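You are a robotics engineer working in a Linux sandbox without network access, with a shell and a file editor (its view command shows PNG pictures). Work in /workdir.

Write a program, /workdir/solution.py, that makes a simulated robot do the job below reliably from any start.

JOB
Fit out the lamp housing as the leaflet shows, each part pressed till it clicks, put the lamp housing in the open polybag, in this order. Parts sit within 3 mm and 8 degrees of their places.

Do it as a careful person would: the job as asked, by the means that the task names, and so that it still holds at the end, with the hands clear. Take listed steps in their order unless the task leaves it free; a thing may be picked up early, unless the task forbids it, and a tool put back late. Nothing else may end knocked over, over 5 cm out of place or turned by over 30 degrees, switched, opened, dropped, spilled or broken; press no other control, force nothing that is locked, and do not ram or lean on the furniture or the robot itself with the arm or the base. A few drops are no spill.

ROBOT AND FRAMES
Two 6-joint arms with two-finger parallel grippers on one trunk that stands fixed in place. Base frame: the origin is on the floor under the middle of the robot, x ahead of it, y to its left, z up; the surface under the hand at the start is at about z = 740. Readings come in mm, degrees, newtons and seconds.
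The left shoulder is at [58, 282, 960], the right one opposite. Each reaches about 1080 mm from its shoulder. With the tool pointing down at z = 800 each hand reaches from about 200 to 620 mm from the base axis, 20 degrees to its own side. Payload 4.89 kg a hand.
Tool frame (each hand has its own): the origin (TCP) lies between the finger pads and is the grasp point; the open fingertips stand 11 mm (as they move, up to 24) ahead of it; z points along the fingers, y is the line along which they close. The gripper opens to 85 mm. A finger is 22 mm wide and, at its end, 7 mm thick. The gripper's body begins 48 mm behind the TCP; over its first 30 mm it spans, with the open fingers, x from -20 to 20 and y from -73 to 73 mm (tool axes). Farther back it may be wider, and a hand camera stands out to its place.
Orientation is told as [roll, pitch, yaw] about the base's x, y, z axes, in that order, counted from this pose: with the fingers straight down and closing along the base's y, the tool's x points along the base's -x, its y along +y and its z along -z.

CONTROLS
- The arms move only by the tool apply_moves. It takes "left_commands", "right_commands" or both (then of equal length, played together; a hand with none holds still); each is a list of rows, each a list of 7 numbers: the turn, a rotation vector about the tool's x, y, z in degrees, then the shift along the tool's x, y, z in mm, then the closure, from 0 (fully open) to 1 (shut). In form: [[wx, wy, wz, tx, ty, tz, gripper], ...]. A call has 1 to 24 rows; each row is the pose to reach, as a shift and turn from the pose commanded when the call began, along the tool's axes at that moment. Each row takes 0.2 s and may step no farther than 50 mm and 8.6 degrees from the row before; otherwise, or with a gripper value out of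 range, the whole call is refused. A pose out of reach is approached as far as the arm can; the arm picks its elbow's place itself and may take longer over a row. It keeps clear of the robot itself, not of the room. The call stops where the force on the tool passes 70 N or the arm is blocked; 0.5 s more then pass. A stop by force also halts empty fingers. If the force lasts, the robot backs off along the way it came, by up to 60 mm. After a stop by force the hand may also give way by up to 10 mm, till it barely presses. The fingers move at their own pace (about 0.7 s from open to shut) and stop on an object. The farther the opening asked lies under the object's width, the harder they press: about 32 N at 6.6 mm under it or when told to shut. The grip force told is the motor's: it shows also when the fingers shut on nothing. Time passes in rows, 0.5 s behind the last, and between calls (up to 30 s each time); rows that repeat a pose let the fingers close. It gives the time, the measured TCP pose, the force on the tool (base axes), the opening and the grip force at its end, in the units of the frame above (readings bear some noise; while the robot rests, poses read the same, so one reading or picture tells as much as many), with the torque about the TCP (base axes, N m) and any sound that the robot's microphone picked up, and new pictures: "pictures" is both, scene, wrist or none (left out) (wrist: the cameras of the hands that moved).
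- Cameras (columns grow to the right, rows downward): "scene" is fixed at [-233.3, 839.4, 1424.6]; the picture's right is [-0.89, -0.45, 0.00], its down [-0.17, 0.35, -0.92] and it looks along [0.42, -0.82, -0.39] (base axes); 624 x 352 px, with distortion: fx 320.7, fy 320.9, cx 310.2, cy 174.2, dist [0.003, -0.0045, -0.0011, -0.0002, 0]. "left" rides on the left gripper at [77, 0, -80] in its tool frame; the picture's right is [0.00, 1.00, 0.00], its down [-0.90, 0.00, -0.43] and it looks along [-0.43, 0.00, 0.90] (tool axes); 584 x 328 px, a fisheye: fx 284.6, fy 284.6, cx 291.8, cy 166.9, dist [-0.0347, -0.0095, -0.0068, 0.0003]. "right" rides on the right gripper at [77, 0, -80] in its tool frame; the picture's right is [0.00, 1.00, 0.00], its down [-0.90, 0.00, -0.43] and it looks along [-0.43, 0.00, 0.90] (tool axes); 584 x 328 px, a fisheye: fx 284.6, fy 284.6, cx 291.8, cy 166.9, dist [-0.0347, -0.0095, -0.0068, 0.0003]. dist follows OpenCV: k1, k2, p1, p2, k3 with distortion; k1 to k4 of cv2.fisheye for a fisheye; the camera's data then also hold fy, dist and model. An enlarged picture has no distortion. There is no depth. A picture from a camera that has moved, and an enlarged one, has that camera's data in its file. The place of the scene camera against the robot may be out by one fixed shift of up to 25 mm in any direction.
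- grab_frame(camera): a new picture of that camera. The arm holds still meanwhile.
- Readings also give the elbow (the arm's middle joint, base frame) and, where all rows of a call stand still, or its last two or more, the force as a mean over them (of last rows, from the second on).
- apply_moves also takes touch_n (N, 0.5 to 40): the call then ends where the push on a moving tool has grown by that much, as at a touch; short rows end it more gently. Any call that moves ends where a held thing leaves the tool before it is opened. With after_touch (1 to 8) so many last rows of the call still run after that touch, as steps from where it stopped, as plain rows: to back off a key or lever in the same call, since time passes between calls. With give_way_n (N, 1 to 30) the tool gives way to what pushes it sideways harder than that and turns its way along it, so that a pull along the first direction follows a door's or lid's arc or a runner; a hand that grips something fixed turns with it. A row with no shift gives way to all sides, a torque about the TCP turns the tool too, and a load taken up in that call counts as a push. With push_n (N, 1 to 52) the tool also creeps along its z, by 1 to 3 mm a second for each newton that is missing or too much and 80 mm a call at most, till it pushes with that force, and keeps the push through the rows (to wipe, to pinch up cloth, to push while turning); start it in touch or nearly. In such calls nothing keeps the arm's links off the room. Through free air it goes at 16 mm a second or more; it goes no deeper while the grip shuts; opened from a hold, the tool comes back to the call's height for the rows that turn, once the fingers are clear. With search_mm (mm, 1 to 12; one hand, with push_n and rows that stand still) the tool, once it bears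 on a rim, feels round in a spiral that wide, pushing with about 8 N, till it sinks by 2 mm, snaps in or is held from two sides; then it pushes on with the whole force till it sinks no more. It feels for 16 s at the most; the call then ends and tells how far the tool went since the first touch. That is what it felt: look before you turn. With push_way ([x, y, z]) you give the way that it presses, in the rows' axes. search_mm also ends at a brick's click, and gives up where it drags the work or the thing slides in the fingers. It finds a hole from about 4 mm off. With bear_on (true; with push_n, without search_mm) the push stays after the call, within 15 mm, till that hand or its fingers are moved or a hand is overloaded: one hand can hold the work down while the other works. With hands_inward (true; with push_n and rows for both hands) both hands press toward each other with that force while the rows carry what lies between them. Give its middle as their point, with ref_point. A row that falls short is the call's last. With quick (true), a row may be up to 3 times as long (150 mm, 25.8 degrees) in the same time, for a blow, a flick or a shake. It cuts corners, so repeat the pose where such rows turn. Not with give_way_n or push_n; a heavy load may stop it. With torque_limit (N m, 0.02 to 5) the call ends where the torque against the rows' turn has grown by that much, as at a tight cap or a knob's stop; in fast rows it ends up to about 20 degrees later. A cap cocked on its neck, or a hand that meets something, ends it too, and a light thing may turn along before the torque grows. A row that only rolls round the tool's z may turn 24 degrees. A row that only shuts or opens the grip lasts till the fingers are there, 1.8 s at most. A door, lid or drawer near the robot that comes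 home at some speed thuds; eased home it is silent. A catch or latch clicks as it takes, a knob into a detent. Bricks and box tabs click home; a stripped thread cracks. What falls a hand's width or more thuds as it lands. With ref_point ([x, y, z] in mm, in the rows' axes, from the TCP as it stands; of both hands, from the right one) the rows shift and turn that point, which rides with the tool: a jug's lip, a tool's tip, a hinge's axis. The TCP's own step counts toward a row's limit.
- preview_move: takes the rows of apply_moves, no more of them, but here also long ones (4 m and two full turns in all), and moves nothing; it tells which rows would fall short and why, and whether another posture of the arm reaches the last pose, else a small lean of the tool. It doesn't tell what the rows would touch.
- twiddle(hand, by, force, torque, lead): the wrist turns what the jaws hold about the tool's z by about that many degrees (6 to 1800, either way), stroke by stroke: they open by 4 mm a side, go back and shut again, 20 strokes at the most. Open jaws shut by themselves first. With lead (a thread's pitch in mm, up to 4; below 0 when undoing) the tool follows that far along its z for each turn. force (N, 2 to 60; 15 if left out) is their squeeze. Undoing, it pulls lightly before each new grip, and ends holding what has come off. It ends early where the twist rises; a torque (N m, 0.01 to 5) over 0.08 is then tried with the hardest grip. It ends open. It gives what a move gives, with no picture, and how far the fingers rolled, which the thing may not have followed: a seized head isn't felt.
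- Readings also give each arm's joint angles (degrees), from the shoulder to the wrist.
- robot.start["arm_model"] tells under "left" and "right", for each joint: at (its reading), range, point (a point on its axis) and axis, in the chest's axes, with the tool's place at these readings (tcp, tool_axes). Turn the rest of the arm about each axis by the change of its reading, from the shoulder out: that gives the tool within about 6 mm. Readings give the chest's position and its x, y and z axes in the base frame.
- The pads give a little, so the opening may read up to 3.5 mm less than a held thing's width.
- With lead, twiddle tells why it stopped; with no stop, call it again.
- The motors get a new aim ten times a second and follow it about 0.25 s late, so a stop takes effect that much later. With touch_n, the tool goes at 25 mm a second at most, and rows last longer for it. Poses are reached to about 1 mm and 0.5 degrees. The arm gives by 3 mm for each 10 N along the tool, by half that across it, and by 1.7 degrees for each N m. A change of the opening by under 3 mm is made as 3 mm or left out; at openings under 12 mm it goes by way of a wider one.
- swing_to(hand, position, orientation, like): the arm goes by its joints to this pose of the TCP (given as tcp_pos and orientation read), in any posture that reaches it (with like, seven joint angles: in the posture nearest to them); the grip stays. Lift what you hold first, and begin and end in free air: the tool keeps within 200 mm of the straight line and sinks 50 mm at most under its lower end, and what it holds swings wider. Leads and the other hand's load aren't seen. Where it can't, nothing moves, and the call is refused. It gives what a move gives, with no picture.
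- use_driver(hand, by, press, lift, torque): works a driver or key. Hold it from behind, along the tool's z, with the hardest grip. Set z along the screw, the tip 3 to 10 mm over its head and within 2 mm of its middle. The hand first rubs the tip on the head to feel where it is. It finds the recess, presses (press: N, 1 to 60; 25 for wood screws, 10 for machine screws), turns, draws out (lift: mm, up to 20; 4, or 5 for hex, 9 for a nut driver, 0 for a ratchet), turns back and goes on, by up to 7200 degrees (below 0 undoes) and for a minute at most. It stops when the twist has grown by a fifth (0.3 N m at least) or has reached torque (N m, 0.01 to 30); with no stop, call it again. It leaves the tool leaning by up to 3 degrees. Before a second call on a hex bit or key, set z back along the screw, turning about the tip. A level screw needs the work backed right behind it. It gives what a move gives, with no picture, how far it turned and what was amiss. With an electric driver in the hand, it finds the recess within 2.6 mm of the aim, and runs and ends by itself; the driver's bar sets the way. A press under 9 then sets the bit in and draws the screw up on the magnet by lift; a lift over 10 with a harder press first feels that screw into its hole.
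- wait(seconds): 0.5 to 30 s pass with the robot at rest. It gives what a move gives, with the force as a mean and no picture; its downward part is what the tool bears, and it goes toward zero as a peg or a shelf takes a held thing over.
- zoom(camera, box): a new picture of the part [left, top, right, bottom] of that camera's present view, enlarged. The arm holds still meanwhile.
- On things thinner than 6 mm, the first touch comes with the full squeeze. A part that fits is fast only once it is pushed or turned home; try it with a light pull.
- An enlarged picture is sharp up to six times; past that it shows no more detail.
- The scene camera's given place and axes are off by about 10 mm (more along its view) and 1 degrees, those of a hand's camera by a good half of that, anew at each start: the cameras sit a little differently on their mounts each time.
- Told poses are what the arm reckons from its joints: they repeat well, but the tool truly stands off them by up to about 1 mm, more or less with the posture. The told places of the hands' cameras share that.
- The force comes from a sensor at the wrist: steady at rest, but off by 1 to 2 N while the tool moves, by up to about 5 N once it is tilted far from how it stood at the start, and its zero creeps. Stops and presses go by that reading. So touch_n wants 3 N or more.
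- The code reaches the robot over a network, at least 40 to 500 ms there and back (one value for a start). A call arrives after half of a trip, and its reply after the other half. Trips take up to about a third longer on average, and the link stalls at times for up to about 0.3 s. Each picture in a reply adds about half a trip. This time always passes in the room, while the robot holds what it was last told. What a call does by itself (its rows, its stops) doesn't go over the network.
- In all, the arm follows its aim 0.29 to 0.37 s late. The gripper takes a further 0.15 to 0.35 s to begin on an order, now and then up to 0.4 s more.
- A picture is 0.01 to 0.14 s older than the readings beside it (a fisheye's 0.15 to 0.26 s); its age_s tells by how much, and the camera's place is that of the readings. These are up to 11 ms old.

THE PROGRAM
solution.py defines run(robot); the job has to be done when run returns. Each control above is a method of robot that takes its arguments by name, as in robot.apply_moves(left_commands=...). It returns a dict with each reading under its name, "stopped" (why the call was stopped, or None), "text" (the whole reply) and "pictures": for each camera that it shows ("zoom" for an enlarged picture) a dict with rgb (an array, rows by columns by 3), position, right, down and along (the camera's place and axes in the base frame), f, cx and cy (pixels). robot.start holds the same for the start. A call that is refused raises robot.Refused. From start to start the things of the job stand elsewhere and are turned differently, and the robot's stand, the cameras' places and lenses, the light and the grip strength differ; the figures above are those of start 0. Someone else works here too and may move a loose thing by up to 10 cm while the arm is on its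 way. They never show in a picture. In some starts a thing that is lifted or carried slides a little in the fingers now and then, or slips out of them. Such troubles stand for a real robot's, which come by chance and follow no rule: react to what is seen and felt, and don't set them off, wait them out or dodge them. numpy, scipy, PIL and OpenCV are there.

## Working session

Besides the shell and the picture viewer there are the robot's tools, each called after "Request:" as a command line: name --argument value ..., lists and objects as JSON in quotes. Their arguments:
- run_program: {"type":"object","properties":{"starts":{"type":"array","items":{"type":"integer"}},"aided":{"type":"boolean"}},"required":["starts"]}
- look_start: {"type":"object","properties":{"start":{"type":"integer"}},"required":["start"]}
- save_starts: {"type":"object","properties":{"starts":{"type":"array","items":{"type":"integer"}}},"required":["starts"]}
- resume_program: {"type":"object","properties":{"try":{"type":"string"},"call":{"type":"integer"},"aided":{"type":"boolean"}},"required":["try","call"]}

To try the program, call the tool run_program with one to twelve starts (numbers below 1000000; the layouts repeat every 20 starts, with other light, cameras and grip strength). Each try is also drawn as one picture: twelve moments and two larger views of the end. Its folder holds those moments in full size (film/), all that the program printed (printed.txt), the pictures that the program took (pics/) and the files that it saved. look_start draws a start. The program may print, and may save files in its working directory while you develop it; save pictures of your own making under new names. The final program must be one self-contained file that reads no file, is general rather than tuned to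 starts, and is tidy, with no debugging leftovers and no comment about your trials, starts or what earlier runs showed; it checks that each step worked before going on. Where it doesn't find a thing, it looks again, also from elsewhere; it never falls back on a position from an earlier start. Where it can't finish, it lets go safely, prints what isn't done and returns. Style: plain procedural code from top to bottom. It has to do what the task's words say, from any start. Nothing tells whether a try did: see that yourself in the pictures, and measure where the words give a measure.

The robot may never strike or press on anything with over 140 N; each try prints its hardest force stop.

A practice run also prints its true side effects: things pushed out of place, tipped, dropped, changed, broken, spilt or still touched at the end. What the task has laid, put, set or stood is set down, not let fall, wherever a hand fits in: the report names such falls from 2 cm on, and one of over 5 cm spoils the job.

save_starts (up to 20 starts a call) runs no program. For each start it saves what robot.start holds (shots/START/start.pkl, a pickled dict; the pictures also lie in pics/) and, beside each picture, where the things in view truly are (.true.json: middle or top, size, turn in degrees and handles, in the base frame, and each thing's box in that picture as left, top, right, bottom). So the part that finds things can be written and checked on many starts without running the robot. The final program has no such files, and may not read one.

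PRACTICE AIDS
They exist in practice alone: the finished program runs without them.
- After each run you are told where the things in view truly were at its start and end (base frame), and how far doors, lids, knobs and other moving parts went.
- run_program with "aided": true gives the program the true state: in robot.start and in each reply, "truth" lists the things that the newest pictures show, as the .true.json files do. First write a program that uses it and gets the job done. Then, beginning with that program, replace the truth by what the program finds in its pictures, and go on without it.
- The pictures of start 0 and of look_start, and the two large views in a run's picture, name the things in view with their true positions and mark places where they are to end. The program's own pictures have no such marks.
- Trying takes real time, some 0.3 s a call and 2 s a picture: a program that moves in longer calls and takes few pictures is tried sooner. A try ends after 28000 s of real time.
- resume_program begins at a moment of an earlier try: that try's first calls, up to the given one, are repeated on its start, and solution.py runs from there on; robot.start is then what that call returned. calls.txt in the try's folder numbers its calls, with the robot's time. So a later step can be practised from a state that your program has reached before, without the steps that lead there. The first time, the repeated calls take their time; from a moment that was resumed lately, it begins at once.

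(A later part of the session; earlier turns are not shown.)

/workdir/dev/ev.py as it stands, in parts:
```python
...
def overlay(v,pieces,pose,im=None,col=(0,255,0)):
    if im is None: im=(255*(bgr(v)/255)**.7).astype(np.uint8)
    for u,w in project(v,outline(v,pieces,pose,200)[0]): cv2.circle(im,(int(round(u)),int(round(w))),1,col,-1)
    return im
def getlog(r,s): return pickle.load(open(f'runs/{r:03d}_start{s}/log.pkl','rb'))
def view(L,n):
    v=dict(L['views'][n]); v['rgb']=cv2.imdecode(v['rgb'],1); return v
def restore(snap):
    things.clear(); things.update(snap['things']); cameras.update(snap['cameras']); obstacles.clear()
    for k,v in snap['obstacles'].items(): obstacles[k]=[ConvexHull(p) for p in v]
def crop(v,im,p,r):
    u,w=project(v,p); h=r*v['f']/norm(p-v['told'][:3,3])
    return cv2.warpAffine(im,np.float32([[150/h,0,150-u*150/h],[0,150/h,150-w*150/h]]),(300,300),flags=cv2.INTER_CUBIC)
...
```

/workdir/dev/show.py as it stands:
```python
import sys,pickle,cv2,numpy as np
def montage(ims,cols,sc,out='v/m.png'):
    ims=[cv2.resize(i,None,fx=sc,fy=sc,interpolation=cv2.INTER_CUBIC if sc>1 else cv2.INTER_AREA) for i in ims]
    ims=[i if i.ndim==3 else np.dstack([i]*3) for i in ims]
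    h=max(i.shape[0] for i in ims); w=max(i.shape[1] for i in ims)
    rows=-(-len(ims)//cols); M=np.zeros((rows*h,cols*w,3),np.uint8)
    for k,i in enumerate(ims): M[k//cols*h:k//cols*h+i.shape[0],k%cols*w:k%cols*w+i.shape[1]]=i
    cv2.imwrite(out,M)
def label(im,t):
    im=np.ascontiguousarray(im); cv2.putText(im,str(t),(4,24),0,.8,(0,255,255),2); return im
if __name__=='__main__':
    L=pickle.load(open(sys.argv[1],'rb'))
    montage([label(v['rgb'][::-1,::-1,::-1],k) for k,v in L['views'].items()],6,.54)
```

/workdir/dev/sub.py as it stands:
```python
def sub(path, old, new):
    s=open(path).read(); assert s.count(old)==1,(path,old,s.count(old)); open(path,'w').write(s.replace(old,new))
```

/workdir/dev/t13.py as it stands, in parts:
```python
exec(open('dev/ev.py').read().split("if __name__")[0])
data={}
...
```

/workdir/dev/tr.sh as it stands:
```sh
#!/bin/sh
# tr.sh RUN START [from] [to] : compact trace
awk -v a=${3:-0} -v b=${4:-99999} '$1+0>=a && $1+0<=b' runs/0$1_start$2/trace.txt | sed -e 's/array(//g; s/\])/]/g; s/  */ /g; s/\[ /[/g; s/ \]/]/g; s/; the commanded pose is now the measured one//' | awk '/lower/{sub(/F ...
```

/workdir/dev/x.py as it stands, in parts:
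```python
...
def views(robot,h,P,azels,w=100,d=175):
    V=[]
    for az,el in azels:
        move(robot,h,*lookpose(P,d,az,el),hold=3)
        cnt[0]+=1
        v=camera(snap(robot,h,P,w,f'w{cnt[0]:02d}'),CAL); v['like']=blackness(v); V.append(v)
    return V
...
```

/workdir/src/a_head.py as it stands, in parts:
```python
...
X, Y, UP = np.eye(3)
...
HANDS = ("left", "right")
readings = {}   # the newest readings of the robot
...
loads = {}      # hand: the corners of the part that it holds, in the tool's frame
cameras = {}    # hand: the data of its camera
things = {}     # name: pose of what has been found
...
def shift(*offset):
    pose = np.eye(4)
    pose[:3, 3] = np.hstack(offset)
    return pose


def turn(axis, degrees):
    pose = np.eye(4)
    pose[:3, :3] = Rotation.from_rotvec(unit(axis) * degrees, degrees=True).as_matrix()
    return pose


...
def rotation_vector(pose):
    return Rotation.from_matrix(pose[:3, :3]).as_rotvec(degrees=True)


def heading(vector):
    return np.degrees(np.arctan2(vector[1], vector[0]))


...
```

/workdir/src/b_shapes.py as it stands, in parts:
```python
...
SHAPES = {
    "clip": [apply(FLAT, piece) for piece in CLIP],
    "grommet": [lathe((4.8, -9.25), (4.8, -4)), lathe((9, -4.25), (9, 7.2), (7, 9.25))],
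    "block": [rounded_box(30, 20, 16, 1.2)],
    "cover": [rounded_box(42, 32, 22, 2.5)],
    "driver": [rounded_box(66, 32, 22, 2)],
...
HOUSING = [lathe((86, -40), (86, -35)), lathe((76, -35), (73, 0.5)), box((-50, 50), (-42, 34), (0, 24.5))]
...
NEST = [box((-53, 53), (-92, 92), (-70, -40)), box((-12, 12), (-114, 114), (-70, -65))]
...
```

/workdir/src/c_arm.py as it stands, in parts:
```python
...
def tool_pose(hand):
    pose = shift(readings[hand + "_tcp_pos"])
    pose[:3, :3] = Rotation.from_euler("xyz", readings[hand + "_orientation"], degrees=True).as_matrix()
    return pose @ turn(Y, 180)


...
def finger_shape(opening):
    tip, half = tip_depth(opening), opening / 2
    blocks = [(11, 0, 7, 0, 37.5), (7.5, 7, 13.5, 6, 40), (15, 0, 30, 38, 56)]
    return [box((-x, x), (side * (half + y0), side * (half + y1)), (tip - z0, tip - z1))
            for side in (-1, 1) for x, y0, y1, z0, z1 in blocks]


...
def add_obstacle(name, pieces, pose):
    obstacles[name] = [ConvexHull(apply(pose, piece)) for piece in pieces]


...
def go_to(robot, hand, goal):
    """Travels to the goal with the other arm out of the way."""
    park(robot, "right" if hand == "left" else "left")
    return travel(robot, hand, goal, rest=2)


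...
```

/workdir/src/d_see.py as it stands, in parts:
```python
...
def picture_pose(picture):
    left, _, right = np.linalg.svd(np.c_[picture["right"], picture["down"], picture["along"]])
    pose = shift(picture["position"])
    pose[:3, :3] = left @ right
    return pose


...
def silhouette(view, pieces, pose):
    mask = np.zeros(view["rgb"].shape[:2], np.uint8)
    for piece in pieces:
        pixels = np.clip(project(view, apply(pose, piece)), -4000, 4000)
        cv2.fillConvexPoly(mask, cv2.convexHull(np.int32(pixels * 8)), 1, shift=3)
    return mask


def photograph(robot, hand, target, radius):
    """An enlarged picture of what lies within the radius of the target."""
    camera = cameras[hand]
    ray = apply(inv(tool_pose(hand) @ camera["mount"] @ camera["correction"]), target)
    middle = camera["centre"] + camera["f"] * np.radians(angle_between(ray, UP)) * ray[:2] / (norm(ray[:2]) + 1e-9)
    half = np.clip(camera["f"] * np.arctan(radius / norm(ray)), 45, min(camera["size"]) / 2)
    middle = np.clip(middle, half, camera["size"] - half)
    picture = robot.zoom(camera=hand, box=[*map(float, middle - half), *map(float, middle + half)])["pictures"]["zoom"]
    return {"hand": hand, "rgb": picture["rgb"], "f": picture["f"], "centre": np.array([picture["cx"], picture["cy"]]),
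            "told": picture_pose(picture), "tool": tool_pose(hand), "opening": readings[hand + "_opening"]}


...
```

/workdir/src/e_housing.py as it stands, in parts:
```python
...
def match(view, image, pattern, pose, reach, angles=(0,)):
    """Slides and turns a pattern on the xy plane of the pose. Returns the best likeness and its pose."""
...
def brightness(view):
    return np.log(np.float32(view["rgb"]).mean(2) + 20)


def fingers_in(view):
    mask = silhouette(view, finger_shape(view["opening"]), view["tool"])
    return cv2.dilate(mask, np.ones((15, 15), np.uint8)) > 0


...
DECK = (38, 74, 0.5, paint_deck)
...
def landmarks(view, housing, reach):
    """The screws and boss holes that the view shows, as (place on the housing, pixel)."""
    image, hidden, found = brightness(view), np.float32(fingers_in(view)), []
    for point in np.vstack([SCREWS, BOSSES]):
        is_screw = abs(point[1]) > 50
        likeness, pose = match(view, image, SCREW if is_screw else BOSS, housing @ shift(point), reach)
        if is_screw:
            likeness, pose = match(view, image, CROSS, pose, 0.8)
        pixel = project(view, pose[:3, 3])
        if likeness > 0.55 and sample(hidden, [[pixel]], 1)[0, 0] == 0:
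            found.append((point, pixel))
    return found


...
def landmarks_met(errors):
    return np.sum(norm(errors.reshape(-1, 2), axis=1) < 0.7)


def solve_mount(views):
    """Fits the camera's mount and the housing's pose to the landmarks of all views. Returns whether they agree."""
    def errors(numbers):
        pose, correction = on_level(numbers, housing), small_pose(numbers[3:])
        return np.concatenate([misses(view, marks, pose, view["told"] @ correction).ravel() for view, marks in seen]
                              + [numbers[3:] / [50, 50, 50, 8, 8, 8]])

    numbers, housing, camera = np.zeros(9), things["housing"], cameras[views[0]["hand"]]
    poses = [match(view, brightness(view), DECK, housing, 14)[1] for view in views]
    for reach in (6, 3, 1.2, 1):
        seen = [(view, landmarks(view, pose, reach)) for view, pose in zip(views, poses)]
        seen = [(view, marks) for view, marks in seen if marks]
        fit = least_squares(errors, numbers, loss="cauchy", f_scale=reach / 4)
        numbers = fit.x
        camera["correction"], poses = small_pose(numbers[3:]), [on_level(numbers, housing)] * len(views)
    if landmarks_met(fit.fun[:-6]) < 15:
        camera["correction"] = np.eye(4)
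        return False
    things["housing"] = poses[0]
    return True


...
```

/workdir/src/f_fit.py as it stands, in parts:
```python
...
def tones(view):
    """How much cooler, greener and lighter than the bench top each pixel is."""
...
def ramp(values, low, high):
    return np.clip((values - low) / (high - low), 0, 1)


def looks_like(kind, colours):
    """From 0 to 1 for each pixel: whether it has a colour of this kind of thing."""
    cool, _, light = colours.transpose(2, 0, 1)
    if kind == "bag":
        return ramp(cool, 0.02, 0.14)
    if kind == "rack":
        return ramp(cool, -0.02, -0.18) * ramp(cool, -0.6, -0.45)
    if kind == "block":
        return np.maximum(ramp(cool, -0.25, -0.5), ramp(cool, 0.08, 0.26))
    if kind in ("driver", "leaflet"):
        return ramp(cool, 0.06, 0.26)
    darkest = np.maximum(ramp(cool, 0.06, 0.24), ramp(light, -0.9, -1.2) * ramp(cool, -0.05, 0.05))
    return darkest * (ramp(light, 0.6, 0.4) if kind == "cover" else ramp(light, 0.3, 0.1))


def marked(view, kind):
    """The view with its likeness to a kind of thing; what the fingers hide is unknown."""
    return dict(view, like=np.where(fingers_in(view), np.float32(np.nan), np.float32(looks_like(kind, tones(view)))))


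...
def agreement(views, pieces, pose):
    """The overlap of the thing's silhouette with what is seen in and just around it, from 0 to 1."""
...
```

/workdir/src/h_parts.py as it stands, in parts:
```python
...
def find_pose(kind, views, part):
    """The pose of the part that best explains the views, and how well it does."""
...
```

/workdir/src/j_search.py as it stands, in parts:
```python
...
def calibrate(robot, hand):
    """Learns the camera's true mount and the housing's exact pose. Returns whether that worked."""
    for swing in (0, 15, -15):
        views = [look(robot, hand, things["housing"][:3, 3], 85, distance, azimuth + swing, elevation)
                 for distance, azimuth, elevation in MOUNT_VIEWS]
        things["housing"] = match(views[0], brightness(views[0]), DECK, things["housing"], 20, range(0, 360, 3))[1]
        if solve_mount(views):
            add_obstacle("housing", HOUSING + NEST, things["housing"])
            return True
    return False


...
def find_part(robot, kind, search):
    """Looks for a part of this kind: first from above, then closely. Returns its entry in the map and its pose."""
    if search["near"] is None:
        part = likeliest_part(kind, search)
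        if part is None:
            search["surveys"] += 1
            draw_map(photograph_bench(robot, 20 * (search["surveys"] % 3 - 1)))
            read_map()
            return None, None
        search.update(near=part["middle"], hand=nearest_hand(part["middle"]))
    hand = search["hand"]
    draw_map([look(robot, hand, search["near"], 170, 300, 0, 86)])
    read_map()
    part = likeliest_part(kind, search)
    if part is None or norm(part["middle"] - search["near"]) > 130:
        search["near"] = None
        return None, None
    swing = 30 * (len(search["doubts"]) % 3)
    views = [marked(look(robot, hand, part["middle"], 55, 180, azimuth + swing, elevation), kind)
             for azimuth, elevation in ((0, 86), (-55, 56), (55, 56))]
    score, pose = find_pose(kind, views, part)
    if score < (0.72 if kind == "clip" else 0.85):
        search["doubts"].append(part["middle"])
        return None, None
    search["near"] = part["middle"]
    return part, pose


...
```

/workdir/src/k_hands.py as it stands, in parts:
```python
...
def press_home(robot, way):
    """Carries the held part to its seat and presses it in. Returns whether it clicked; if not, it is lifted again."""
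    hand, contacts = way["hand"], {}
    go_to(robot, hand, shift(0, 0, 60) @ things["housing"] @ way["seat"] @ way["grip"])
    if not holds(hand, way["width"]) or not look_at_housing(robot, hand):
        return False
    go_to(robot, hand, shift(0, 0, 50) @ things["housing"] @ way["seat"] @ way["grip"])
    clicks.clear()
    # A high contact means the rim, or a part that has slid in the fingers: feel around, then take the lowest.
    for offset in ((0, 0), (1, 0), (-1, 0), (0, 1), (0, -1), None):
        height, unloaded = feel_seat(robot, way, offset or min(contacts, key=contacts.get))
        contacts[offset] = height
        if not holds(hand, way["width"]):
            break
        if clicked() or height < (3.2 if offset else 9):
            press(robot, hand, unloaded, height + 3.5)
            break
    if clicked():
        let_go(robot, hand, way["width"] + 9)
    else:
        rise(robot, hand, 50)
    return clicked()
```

View /workdir/v/m.png

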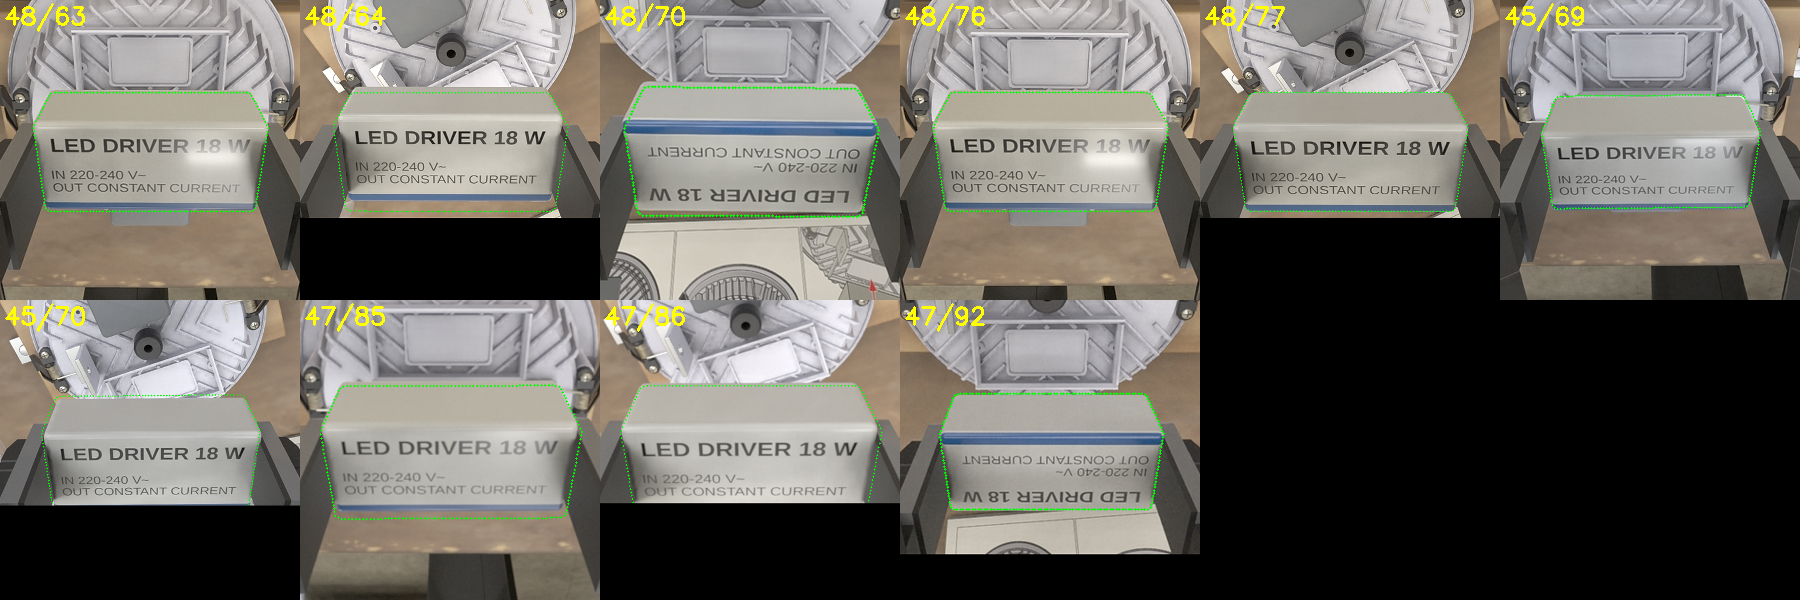

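```bash
cd /workdir && python3 - <<'EOF'
import sys; sys.path.insert(0,'dev')
from sub import sub
sub('src/d_see.py','''    return {"hand": hand, "rgb": picture["rgb"], "f": picture["f"], "centre": np.array([picture["cx"], picture["cy"]]),
            "told": picture_pose(picture), "tool": tool_pose(hand), "opening": readings[hand + "_opening"]}
''','''    in_front = finger_shape(readings[hand + "_opening"]) + ([loads[hand]] if hand in loads else [])
    return {"hand": hand, "rgb": picture["rgb"], "f": picture["f"], "centre": np.array([picture["cx"], picture["cy"]]),
            "told": picture_pose(picture), "in front": in_front, "tool": tool_pose(hand)}
''')
sub('src/e_housing.py','''def fingers_in(view):
    mask = silhouette(view, finger_shape(view["opening"]), view["tool"])
''','''def fingers_in(view):
    """The pixels that the fingers and their load hide."""
    mask = silhouette(view, view["in front"], view["tool"])
''')
sub('src/e_housing.py','if likeness > 0.55 and sample','if likeness > (0.55 if is_screw else 0.76) and sample')
sub('src/e_housing.py','''    if landmarks_met(fit.fun[:-6]) < 15:
''','''    bosses = sum(abs(point[1]) < 50 for _, marks in seen for point, _ in marks)
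    if landmarks_met(fit.fun[:-6]) < 15 or bosses < 4:
''')
sub('src/e_housing.py','''        seen = [(view, marks) for view, marks in seen if marks]
''','''        seen = [(view, marks) for view, marks in seen if marks]
''')
sub('src/j_search.py','''        things["housing"] = match(views[0], brightness(views[0]), DECK, things["housing"], 20, range(0, 360, 3))[1]
        if solve_mount(views):
            add_obstacle("housing", HOUSING + NEST, things["housing"])
            return True
''','''        pose = match(views[0], brightness(views[0]), DECK, things["housing"], 20, range(0, 360, 3))[1]
        if solve_mount(views, pose) or solve_mount(views, pose @ turn(UP, 180)):
            add_obstacle("housing", HOUSING + NEST, things["housing"])
            return True
''')
sub('src/e_housing.py','def solve_mount(views):','def solve_mount(views, housing):')
sub('src/e_housing.py','''    numbers, housing, camera = np.zeros(9), things["housing"], cameras[views[0]["hand"]]
''','''    numbers, camera = np.zeros(9), cameras[views[0]["hand"]]
''')
sub('src/k_hands.py','''    go_to(robot, hand, shift(0, 0, 60) @ things["housing"] @ way["seat"] @ way["grip"])
''','''    go_to(robot, hand, shift(0, 0, 65) @ things["housing"] @ way["seat"] @ way["grip"] @ shift(-40, 0, 0))
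''')
sub('dev/ev.py',"v['rgb']=cv2.imdecode(v['rgb'],1); return v","v['rgb']=cv2.imdecode(v['rgb'],1)\n    if 'in front' not in v: v['in front']=finger_shape(v['opening'])\n    return v")
EOF
cat > dev/t14.py <<'EOF'
from ev import *
for s in (40,50,51):
    L=getlog(21,s); snap=L['events'][0][-1]
    vs=[view(L,n) for n in range(30)]
    restore(snap); H=things['housing']
    for hand in HANDS:
      near=[v for v in vs if v['hand']==hand and norm(v['told'][:3,3]-H[:3,3])<275][:5]
      for flip in (0,180):
        cameras[hand]['correction']=np.eye(4); t=time.time()
        print(s,hand,round(heading((H@turn(UP,flip))[:3,0])),len(near),solve_mount(near,H@turn(UP,flip)),'%.1fs'%(time.time()-t))
EOF
python3 dev/t14.py; W=200 sh dev/tr.sh 21 43 | head -20;  W=200 sh dev/tr.sh 21 44 | head -24
```

```text
40 left 0 5 True 0.5s
40 left -180 5 False 0.5s
40 right 0 5 True 0.5s
40 right -180 5 False 0.5s
50 left -180 5 False 0.5s
50 left 0 5 True 0.4s
50 right -180 5 False 0.4s
50 right 0 5 True 0.4s
51 left 180 5 False 0.6s
51 left 0 5 True 0.6s
51 right 180 5 False 0.7s
51 right 0 5 True 0.6s
 77.2 survey True {'housing': ([712.0, 50.0], 0), 'leaflet': ([884.0, 87.0], 9), 'bag': ([711.0, -238.0], -1), 'rack': ([610.0, 290.0], 0)} [('clip', [746.0, 269.0], ('cover', [752.0, 200.0], ('driver
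 101.1 pose clip left 0.91 ([744.7, 267.9, 746.9], [0., 100., -0.], -179) views [19, 20, 21] call 50
 101.1 plan left cost 4.0 close x tilt 0 open +10 roll 50 to [722. 330.] next left
 121.0 take o 40.4 grip N 39.6 missed [-0.8 0. -0.9] call 58
 [0.2 -0.2 0.9] 
 147.2 pose clip left 0.94 ([721.2, 326.6, 744.1], [0., 0., 100.], -177) views [24, 25, 26] call 71
 147.2 plan left cost 0.0 close y tilt 24 open +10 SEAT 0
 163.8 take o 13.6 grip N 39.9 missed [0. 0. -0.2] call 79
 172.0 housing True [-0.9 0.] 0.3 views [28, 29]
 [0.3 -0.1 2.2] 
 190.6 ! left [711.1 143.1 813.5] F [-5.0, -1.7, 20.1] o 13.6 ['heard: snap']
 191.8 press [0.3 0.1 1.] F [0.1, -2.0, 0.9]
 209.8 pose clip left 0.70 ([594.2, 356. , 754.9], [-0., 100., 0.], -122) views [31, 32, 33] call 107
 225.8 pose clip left 0.63 ([594.2, 356. , 754.9], [-0., 100., 0.], -122) views [35, 36, 37] call 115
 243.2 pose clip left 0.61 ([593.8, 356.2, 754.9], [-0., 100., -0.], -122) views [39, 40, 41] call 123
 262.9 pose clip left 0.55 ([574. , 412.6, 749.8], [-64., 35., -69.], 97) views [44, 45, 46] call 133
 312.1 pose clip left 0.19 ([578.8, 418.2, 749.4], [51., 25., 82.], -112) views [57, 58, 59] call 161
 329.8 pose clip left 0.56 ([533.2, 318.4, 754.], [-66., -19., -72.], 64) views [61, 62, 63] call 169
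 351.1 pose clip left 0.67 ([594.2, 356.1, 754.9], [-0., 100., 0.], -121) views [67, 68, 69] call 181
 402.7 pose clip left 0.50 ([752.7, 209.4, 736.2], [56., 3., -83.], 75) views [81, 82, 83] call 211
 78.5 survey True {'housing': ([712.0, 49.0], 0), 'leaflet': ([939.0, 164.0], 1), 'bag': ([715.0, -238.0], -1), 'rack': ([610.0, 290.0], 0)} [('grommet', [896.0, 393.0], ('cover', [726.0, 411.0], ('cl
 103.4 pose clip left 0.90 ([700.5, 328.5, 746.9], [-0., 100., -0.], 63) views [19, 20, 21] call 50
 103.4 plan left cost 4.0 close x tilt 0 open +10 roll 50 to [772. 279.] next left
 122.1 take o 40.5 grip N 44.5 missed [-0.4 0. -0.5] call 58
 [0.3 -0.1 1.2] 
 159.8 pose clip left 0.92 ([767.9, 277.8, 744.1], [0., 0., 100.], 126) views [24, 25, 26] call 73
 159.8 plan left cost 0.0 close y tilt 24 open +10 SEAT 0
 176.8 take o 13.5 grip N 44.6 missed [0.1 0. 0.3] call 81
 180.3 housing True [0.4 1.3] 0.2 views [28]
 [-0. 0.4 0.8] 
 197.7 ! left [712. 144.1 811.5] F [-4.0, -0.6, 18.7] o 13.5 ['heard: snap']
 198.9 press [-0.2 0.5 -0.8] F [1.4, -0.8, -0.2]
 216.8 pose clip left 0.68 ([617.9, 308. , 754.9], [-0., 100., 0.], -158) views [30, 31, 32] call 107
 232.8 pose clip left 0.61 ([617.9, 308.2, 754.9], [0., 100., 0.], -158) views [34, 35, 36] call 115
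 254.1 pose clip left 0.58 ([890.5, 393.5, 759.5], [-100., -0., -0.], -131) views [39, 40, 41] call 125
 302.4 pose clip left 0.68 ([618.4, 308.9, 754.9], [-0., 100., 0.], -158) views [51, 52, 53] call 151
 318.2 pose clip left 0.61 ([618. , 308.1, 754.9], [-0., 100., 0.], -158) views [55, 56, 57] call 159
 339.0 pose clip left 0.58 ([890.6, 394. , 759.5], [-100., -0., -0.], -131) views [60, 61, 62] call 169
 358.8 pose clip left 0.63 ([731.5, 417.4, 744.6], [5., 0., -100.], -27) views [65, 66, 67] call 179
 409.8 pose clip left 0.53 ([892.5, 394.8, 743.3], [-19., -0., -98.], 92) views [78, 79, 80] call 207
 430.2 pose clip left 0.56 ([617.9, 308.5, 754.9], [0., 100., 0.], -159) views [83, 84, 85] call 217
 449.8 pose clip left 0.62 ([731.6, 417.6, 744.6], [5., 0., -100.], -26) views [88, 89, 90] call 227
 510.0 pose clip left 0.53 ([893.3, 393.6, 743.3], [-19., -0., -98.], 94) views [101, 102, 103] call 257
 515.0 END cpu 54 calls 258
```

```bash
cd /workdir && cat > dev/t16.py <<'EOF'
from ev import *
# show likeness maps for chosen pose events
ims=[]
for a in sys.argv[1:]:
    r,s,n=a.split(':'); L=getlog(int(r),s)
    for what,kind,ns,part,sc,P,snap in L['events']:
        if what=='pose' and int(n) in ns:
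            restore(snap); vs=[marked(view(L,k),kind) for k in ns]
            for v in vs: ims.append(label(crop(v,overlay(v,SHAPES[kind],P),P[:3,3],34),f'{s}/{v["n"]}'))
            for v in vs: ims.append(label(crop(v,cv2.cvtColor(np.uint8(255*np.nan_to_num(v['like'],nan=.5)),cv2.COLOR_GRAY2BGR),P[:3,3],34),'%.2f'%agreement([v],SHAPES[kind],P)))
montage(ims,6,1)
EOF
python3 dev/t16.py 21:43:31 21:43:39 21:44:30 21:44:34
```

```text
(no output)
```

View /workdir/v/m.png

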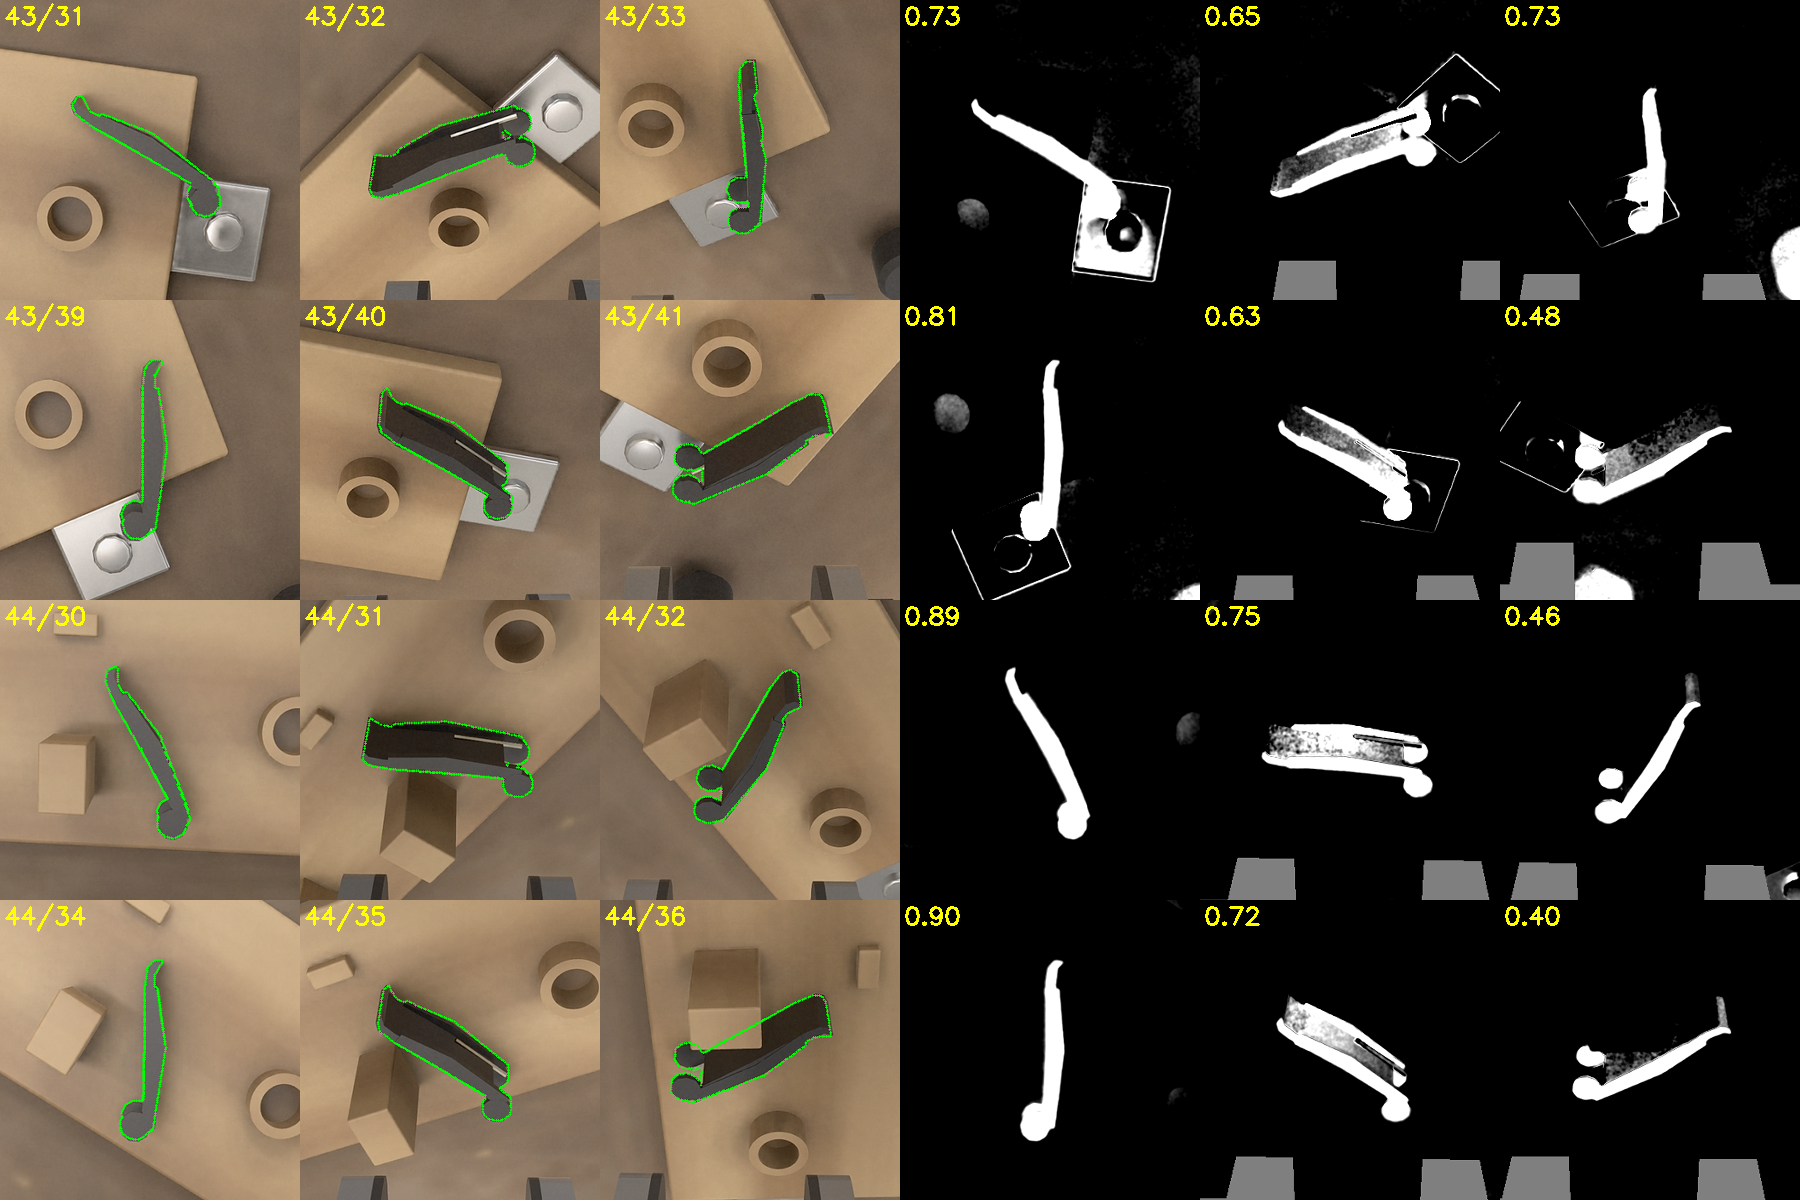

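```bash
cd /workdir && cat > dev/t17.py <<'EOF'
from ev import *
def blackhat(l):
    small=cv2.resize(l,None,fx=.25,fy=.25,interpolation=cv2.INTER_AREA)
    return l-cv2.resize(cv2.morphologyEx(small,cv2.MORPH_CLOSE,np.ones((23,23),np.uint8)),l.shape[::-1])
V={'old':lambda c,l:ramp(l,-.9,-1.2)*ramp(c,-.05,.05),
 'a':lambda c,l:ramp(l,-.6,-.85)*ramp(c,-.28,-.18),
 'b':lambda c,l:ramp(l,-.45,-.75)*ramp(c,-.3,-.2),
 'c':lambda c,l:ramp(l,-.7,-1.)*ramp(c,-.3,-.2),
 'bh':lambda c,l:ramp(blackhat(l),-.7,-1.)*ramp(c,-.3,-.2)*ramp(l,-.2,-.5),
 'bh2':lambda c,l:ramp(blackhat(l),-.9,-1.2)*ramp(c,-.3,-.2)*ramp(l,-.2,-.5)}
print(list(V))
rows=[]
for r,ss in ((20,(20,22,23,26)),(21,range(40,52))):
  for s in ss:
    L=getlog(r,s); k=0
    for what,kind,ns,part,sc,P,snap in L['events']:
        if what=='pose' and kind=='clip' and P is not None:
            k+=1
            if k>8: break
            restore(snap); vs=[marked(view(L,n),kind) for n in ns]; out=[]
            for f in V.values():
                ws=[]
                for v in vs:
                    c,_,l=tones(v).transpose(2,0,1); l=np.ascontiguousarray(l)
                    ws.append(dict(v,like=np.where(np.isnan(v['like']),np.nan,np.maximum(ramp(c,.06,.24),f(c,l))*ramp(l,.3,.1))))
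                out.append(agreement(ws,SHAPES[kind],P))
            rows.append(out)
            if sc<0.88: print(r,s,ns[0],part['floor'],np.array(out))
rows=np.array(rows); g=rows[rows[:,0]>=0.88]; print(len(g),g.mean(0),g.min(0))
EOF
python3 dev/t17.py
```

```text
['old', 'a', 'b', 'c', 'bh', 'bh2']
20 23 28 748.0 [0.73 0.78 0.83 0.75 0.83 0.79]
20 26 33 740.0 [0.86 0.9  0.84 0.88 0.87 0.86]
20 26 48 740.0 [0.57 0.57 0.57 0.57 0.57 0.57]
20 26 59 740.0 [0.09 0.09 0.1  0.09 0.1  0.09]
21 42 19 740.0 [0.87 0.88 0.86 0.87 0.87 0.87]
21 42 30 740.0 [0.87 0.88 0.85 0.89 0.88 0.87]
21 43 31 748.0 [0.69 0.79 0.79 0.79 0.78 0.79]
21 43 35 748.0 [0.63 0.84 0.84 0.75 0.81 0.74]
21 43 39 748.0 [0.6  0.86 0.86 0.86 0.85 0.85]
21 43 44 740.0 [0.55 0.56 0.56 0.55 0.55 0.55]
21 43 57 740.0 [0.19 0.19 0.19 0.19 0.19 0.19]
21 43 61 740.0 [0.56 0.55 0.55 0.56 0.56 0.56]
21 44 30 748.0 [0.68 0.89 0.9  0.84 0.88 0.79]
21 44 34 748.0 [0.61 0.85 0.85 0.84 0.85 0.83]
21 44 39 740.0 [0.51 0.52 0.52 0.51 0.51 0.51]
21 44 51 748.0 [0.68 0.87 0.87 0.81 0.85 0.76]
21 44 55 748.0 [0.61 0.84 0.85 0.84 0.85 0.83]
21 44 60 740.0 [0.5 0.5 0.5 0.5 0.5 0.5]
21 46 24 740.0 [0.87 0.86 0.83 0.87 0.88 0.82]
21 50 19 740.0 [0.79 0.86 0.87 0.84 0.82 0.79]
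63 [0.91 0.89 0.87 0.9  0.91 0.9 ] [0.88 0.83 0.8  0.86 0.85 0.82]
```

```bash
cd /workdir && python3 - <<'EOF'
import sys; sys.path.insert(0,'dev')
from sub import sub
sub('src/f_fit.py','''        return np.maximum(ramp(cool, -0.25, -0.5), ramp(cool, 0.08, 0.26))
''','''        return np.maximum(ramp(cool, -0.25, -0.5), np.maximum(ramp(cool, 0.08, 0.26), ramp(light, 0.4, 0.6)))
''')
sub('src/f_fit.py','''    darkest = np.maximum(ramp(cool, 0.06, 0.24), ramp(light, -0.9, -1.2) * ramp(cool, -0.05, 0.05))
    return darkest * (ramp(light, 0.6, 0.4) if kind == "cover" else ramp(light, 0.3, 0.1))
''','''    if kind == "cover":
        return ramp(cool, 0.06, 0.24) * ramp(light, 0.6, 0.4)
    return np.maximum(ramp(cool, 0.06, 0.24) * ramp(light, 0.3, 0.1), ramp(light, -0.6, -0.85) * ramp(cool, -0.28, -0.18))
''')
sub('src/j_search.py','(0.72 if kind == "clip" else 0.85)','(0.7 if kind == "clip" else 0.82)')
EOF
cat > dev/t18.py <<'EOF'
from ev import *
# re-run find_pose on logged events; compare
import collections
R=collections.defaultdict(list)
for a in sys.argv[1:]:
    r,s=map(int,a.split(':')); L=getlog(r,s); cnt=collections.Counter()
    for what,kind,ns,part,sc,P,snap in L['events']:
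        if what=='pose' and P is not None:
            cnt[kind]+=1
            if cnt[kind]>(6 if kind=='clip' else 2): continue
            restore(snap); vs=[marked(view(L,n),kind) for n in ns]
            s2,Q=find_pose(kind,vs,part); d=norm(Q[:3,3]-P[:3,3]); ang=min(norm(rotation_vector(inv(P)@Q@turn(UP,t))) for t in ((0,) if kind in('clip','driver') else (0,180)))
            R[kind].append((sc,s2))
            if d>0.4 or (ang>2 and kind!='grommet') or s2<0.86: print(r,s,kind,ns[0],'%.2f -> %.2f moved %.1f turned %.0f'%(sc,s2,d,ang),Q[2,:3],flush=True)
for k,v in R.items(): print(k,len(v),np.median(v,0))
EOF
(python3 dev/t18.py 20:20 20:22 20:23 20:26 21:40 21:41 21:42 21:43 > /tmp/a.txt &  python3 dev/t18.py 21:44 21:45 21:46 21:47 21:48 21:49 21:50 21:51 > /tmp/b.txt; wait); cat /tmp/a.txt /tmp/b.txt
```

```text
21 44 clip 34 0.61 -> 0.84 moved 0.2 turned 0 [0. 1. 0.]
21 44 clip 39 0.58 -> 0.55 moved 0.5 turned 2 [-1. -0.  0.]
21 44 clip 51 0.68 -> 0.89 moved 0.8 turned 0 [ 0.  1. -0.]
21 46 clip 35 0.91 -> 0.85 moved 0.0 turned 0 [-0.  1.  0.]
21 48 clip 19 0.93 -> 0.85 moved 0.1 turned 0 [ 0.  1. -0.]
21 50 clip 39 0.92 -> 0.86 moved 0.1 turned 2 [ 0.24 -0.13  0.96]
clip 39 [0.92 0.89]
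grommet 7 [0.94 0.94]
block 10 [0.9  0.95]
cover 7 [0.98 0.98]
driver 6 [0.99 0.99]Traceback (most recent call last):
  File "/workdir/dev/t18.py", line 12, in <module>
    s2,Q=find_pose(kind,vs,part); d=norm(Q[:3,3]-P[:3,3]); ang=min(norm(rotation_vector(inv(P)@Q@turn(UP,t))) for t in ((0,) if kind in('clip','driver') else (0,180)))
         ~~~~~~~~~^^^^^^^^^^^^^^
  File "<string>", line 833, in find_pose
KeyError: 'crowded'
```

```bash
cd /workdir && python3 dev/t18.py 21:40 21:41 21:42 21:43 ; python3 dev/ev.py 21:46:76 21:41:58,52,46
```

```text
21 40 clip 31 0.90 -> 0.86 moved 0.1 turned 0 [ 0.05  0.   -1.  ]
21 43 clip 31 0.70 -> 0.79 moved 0.0 turned 0 [-0.  1.  0.]
21 43 clip 35 0.63 -> 0.84 moved 0.0 turned 0 [-0.  1.  0.]
21 43 clip 44 0.55 -> 0.54 moved 6.0 turned 166 [ 0. -0.  1.]
clip 18 [0.92 0.88]
grommet 3 [0.94 0.93]
block 3 [0.9  0.95]
cover 3 [0.97 0.97]
driver 4 [0.99 0.99]
```

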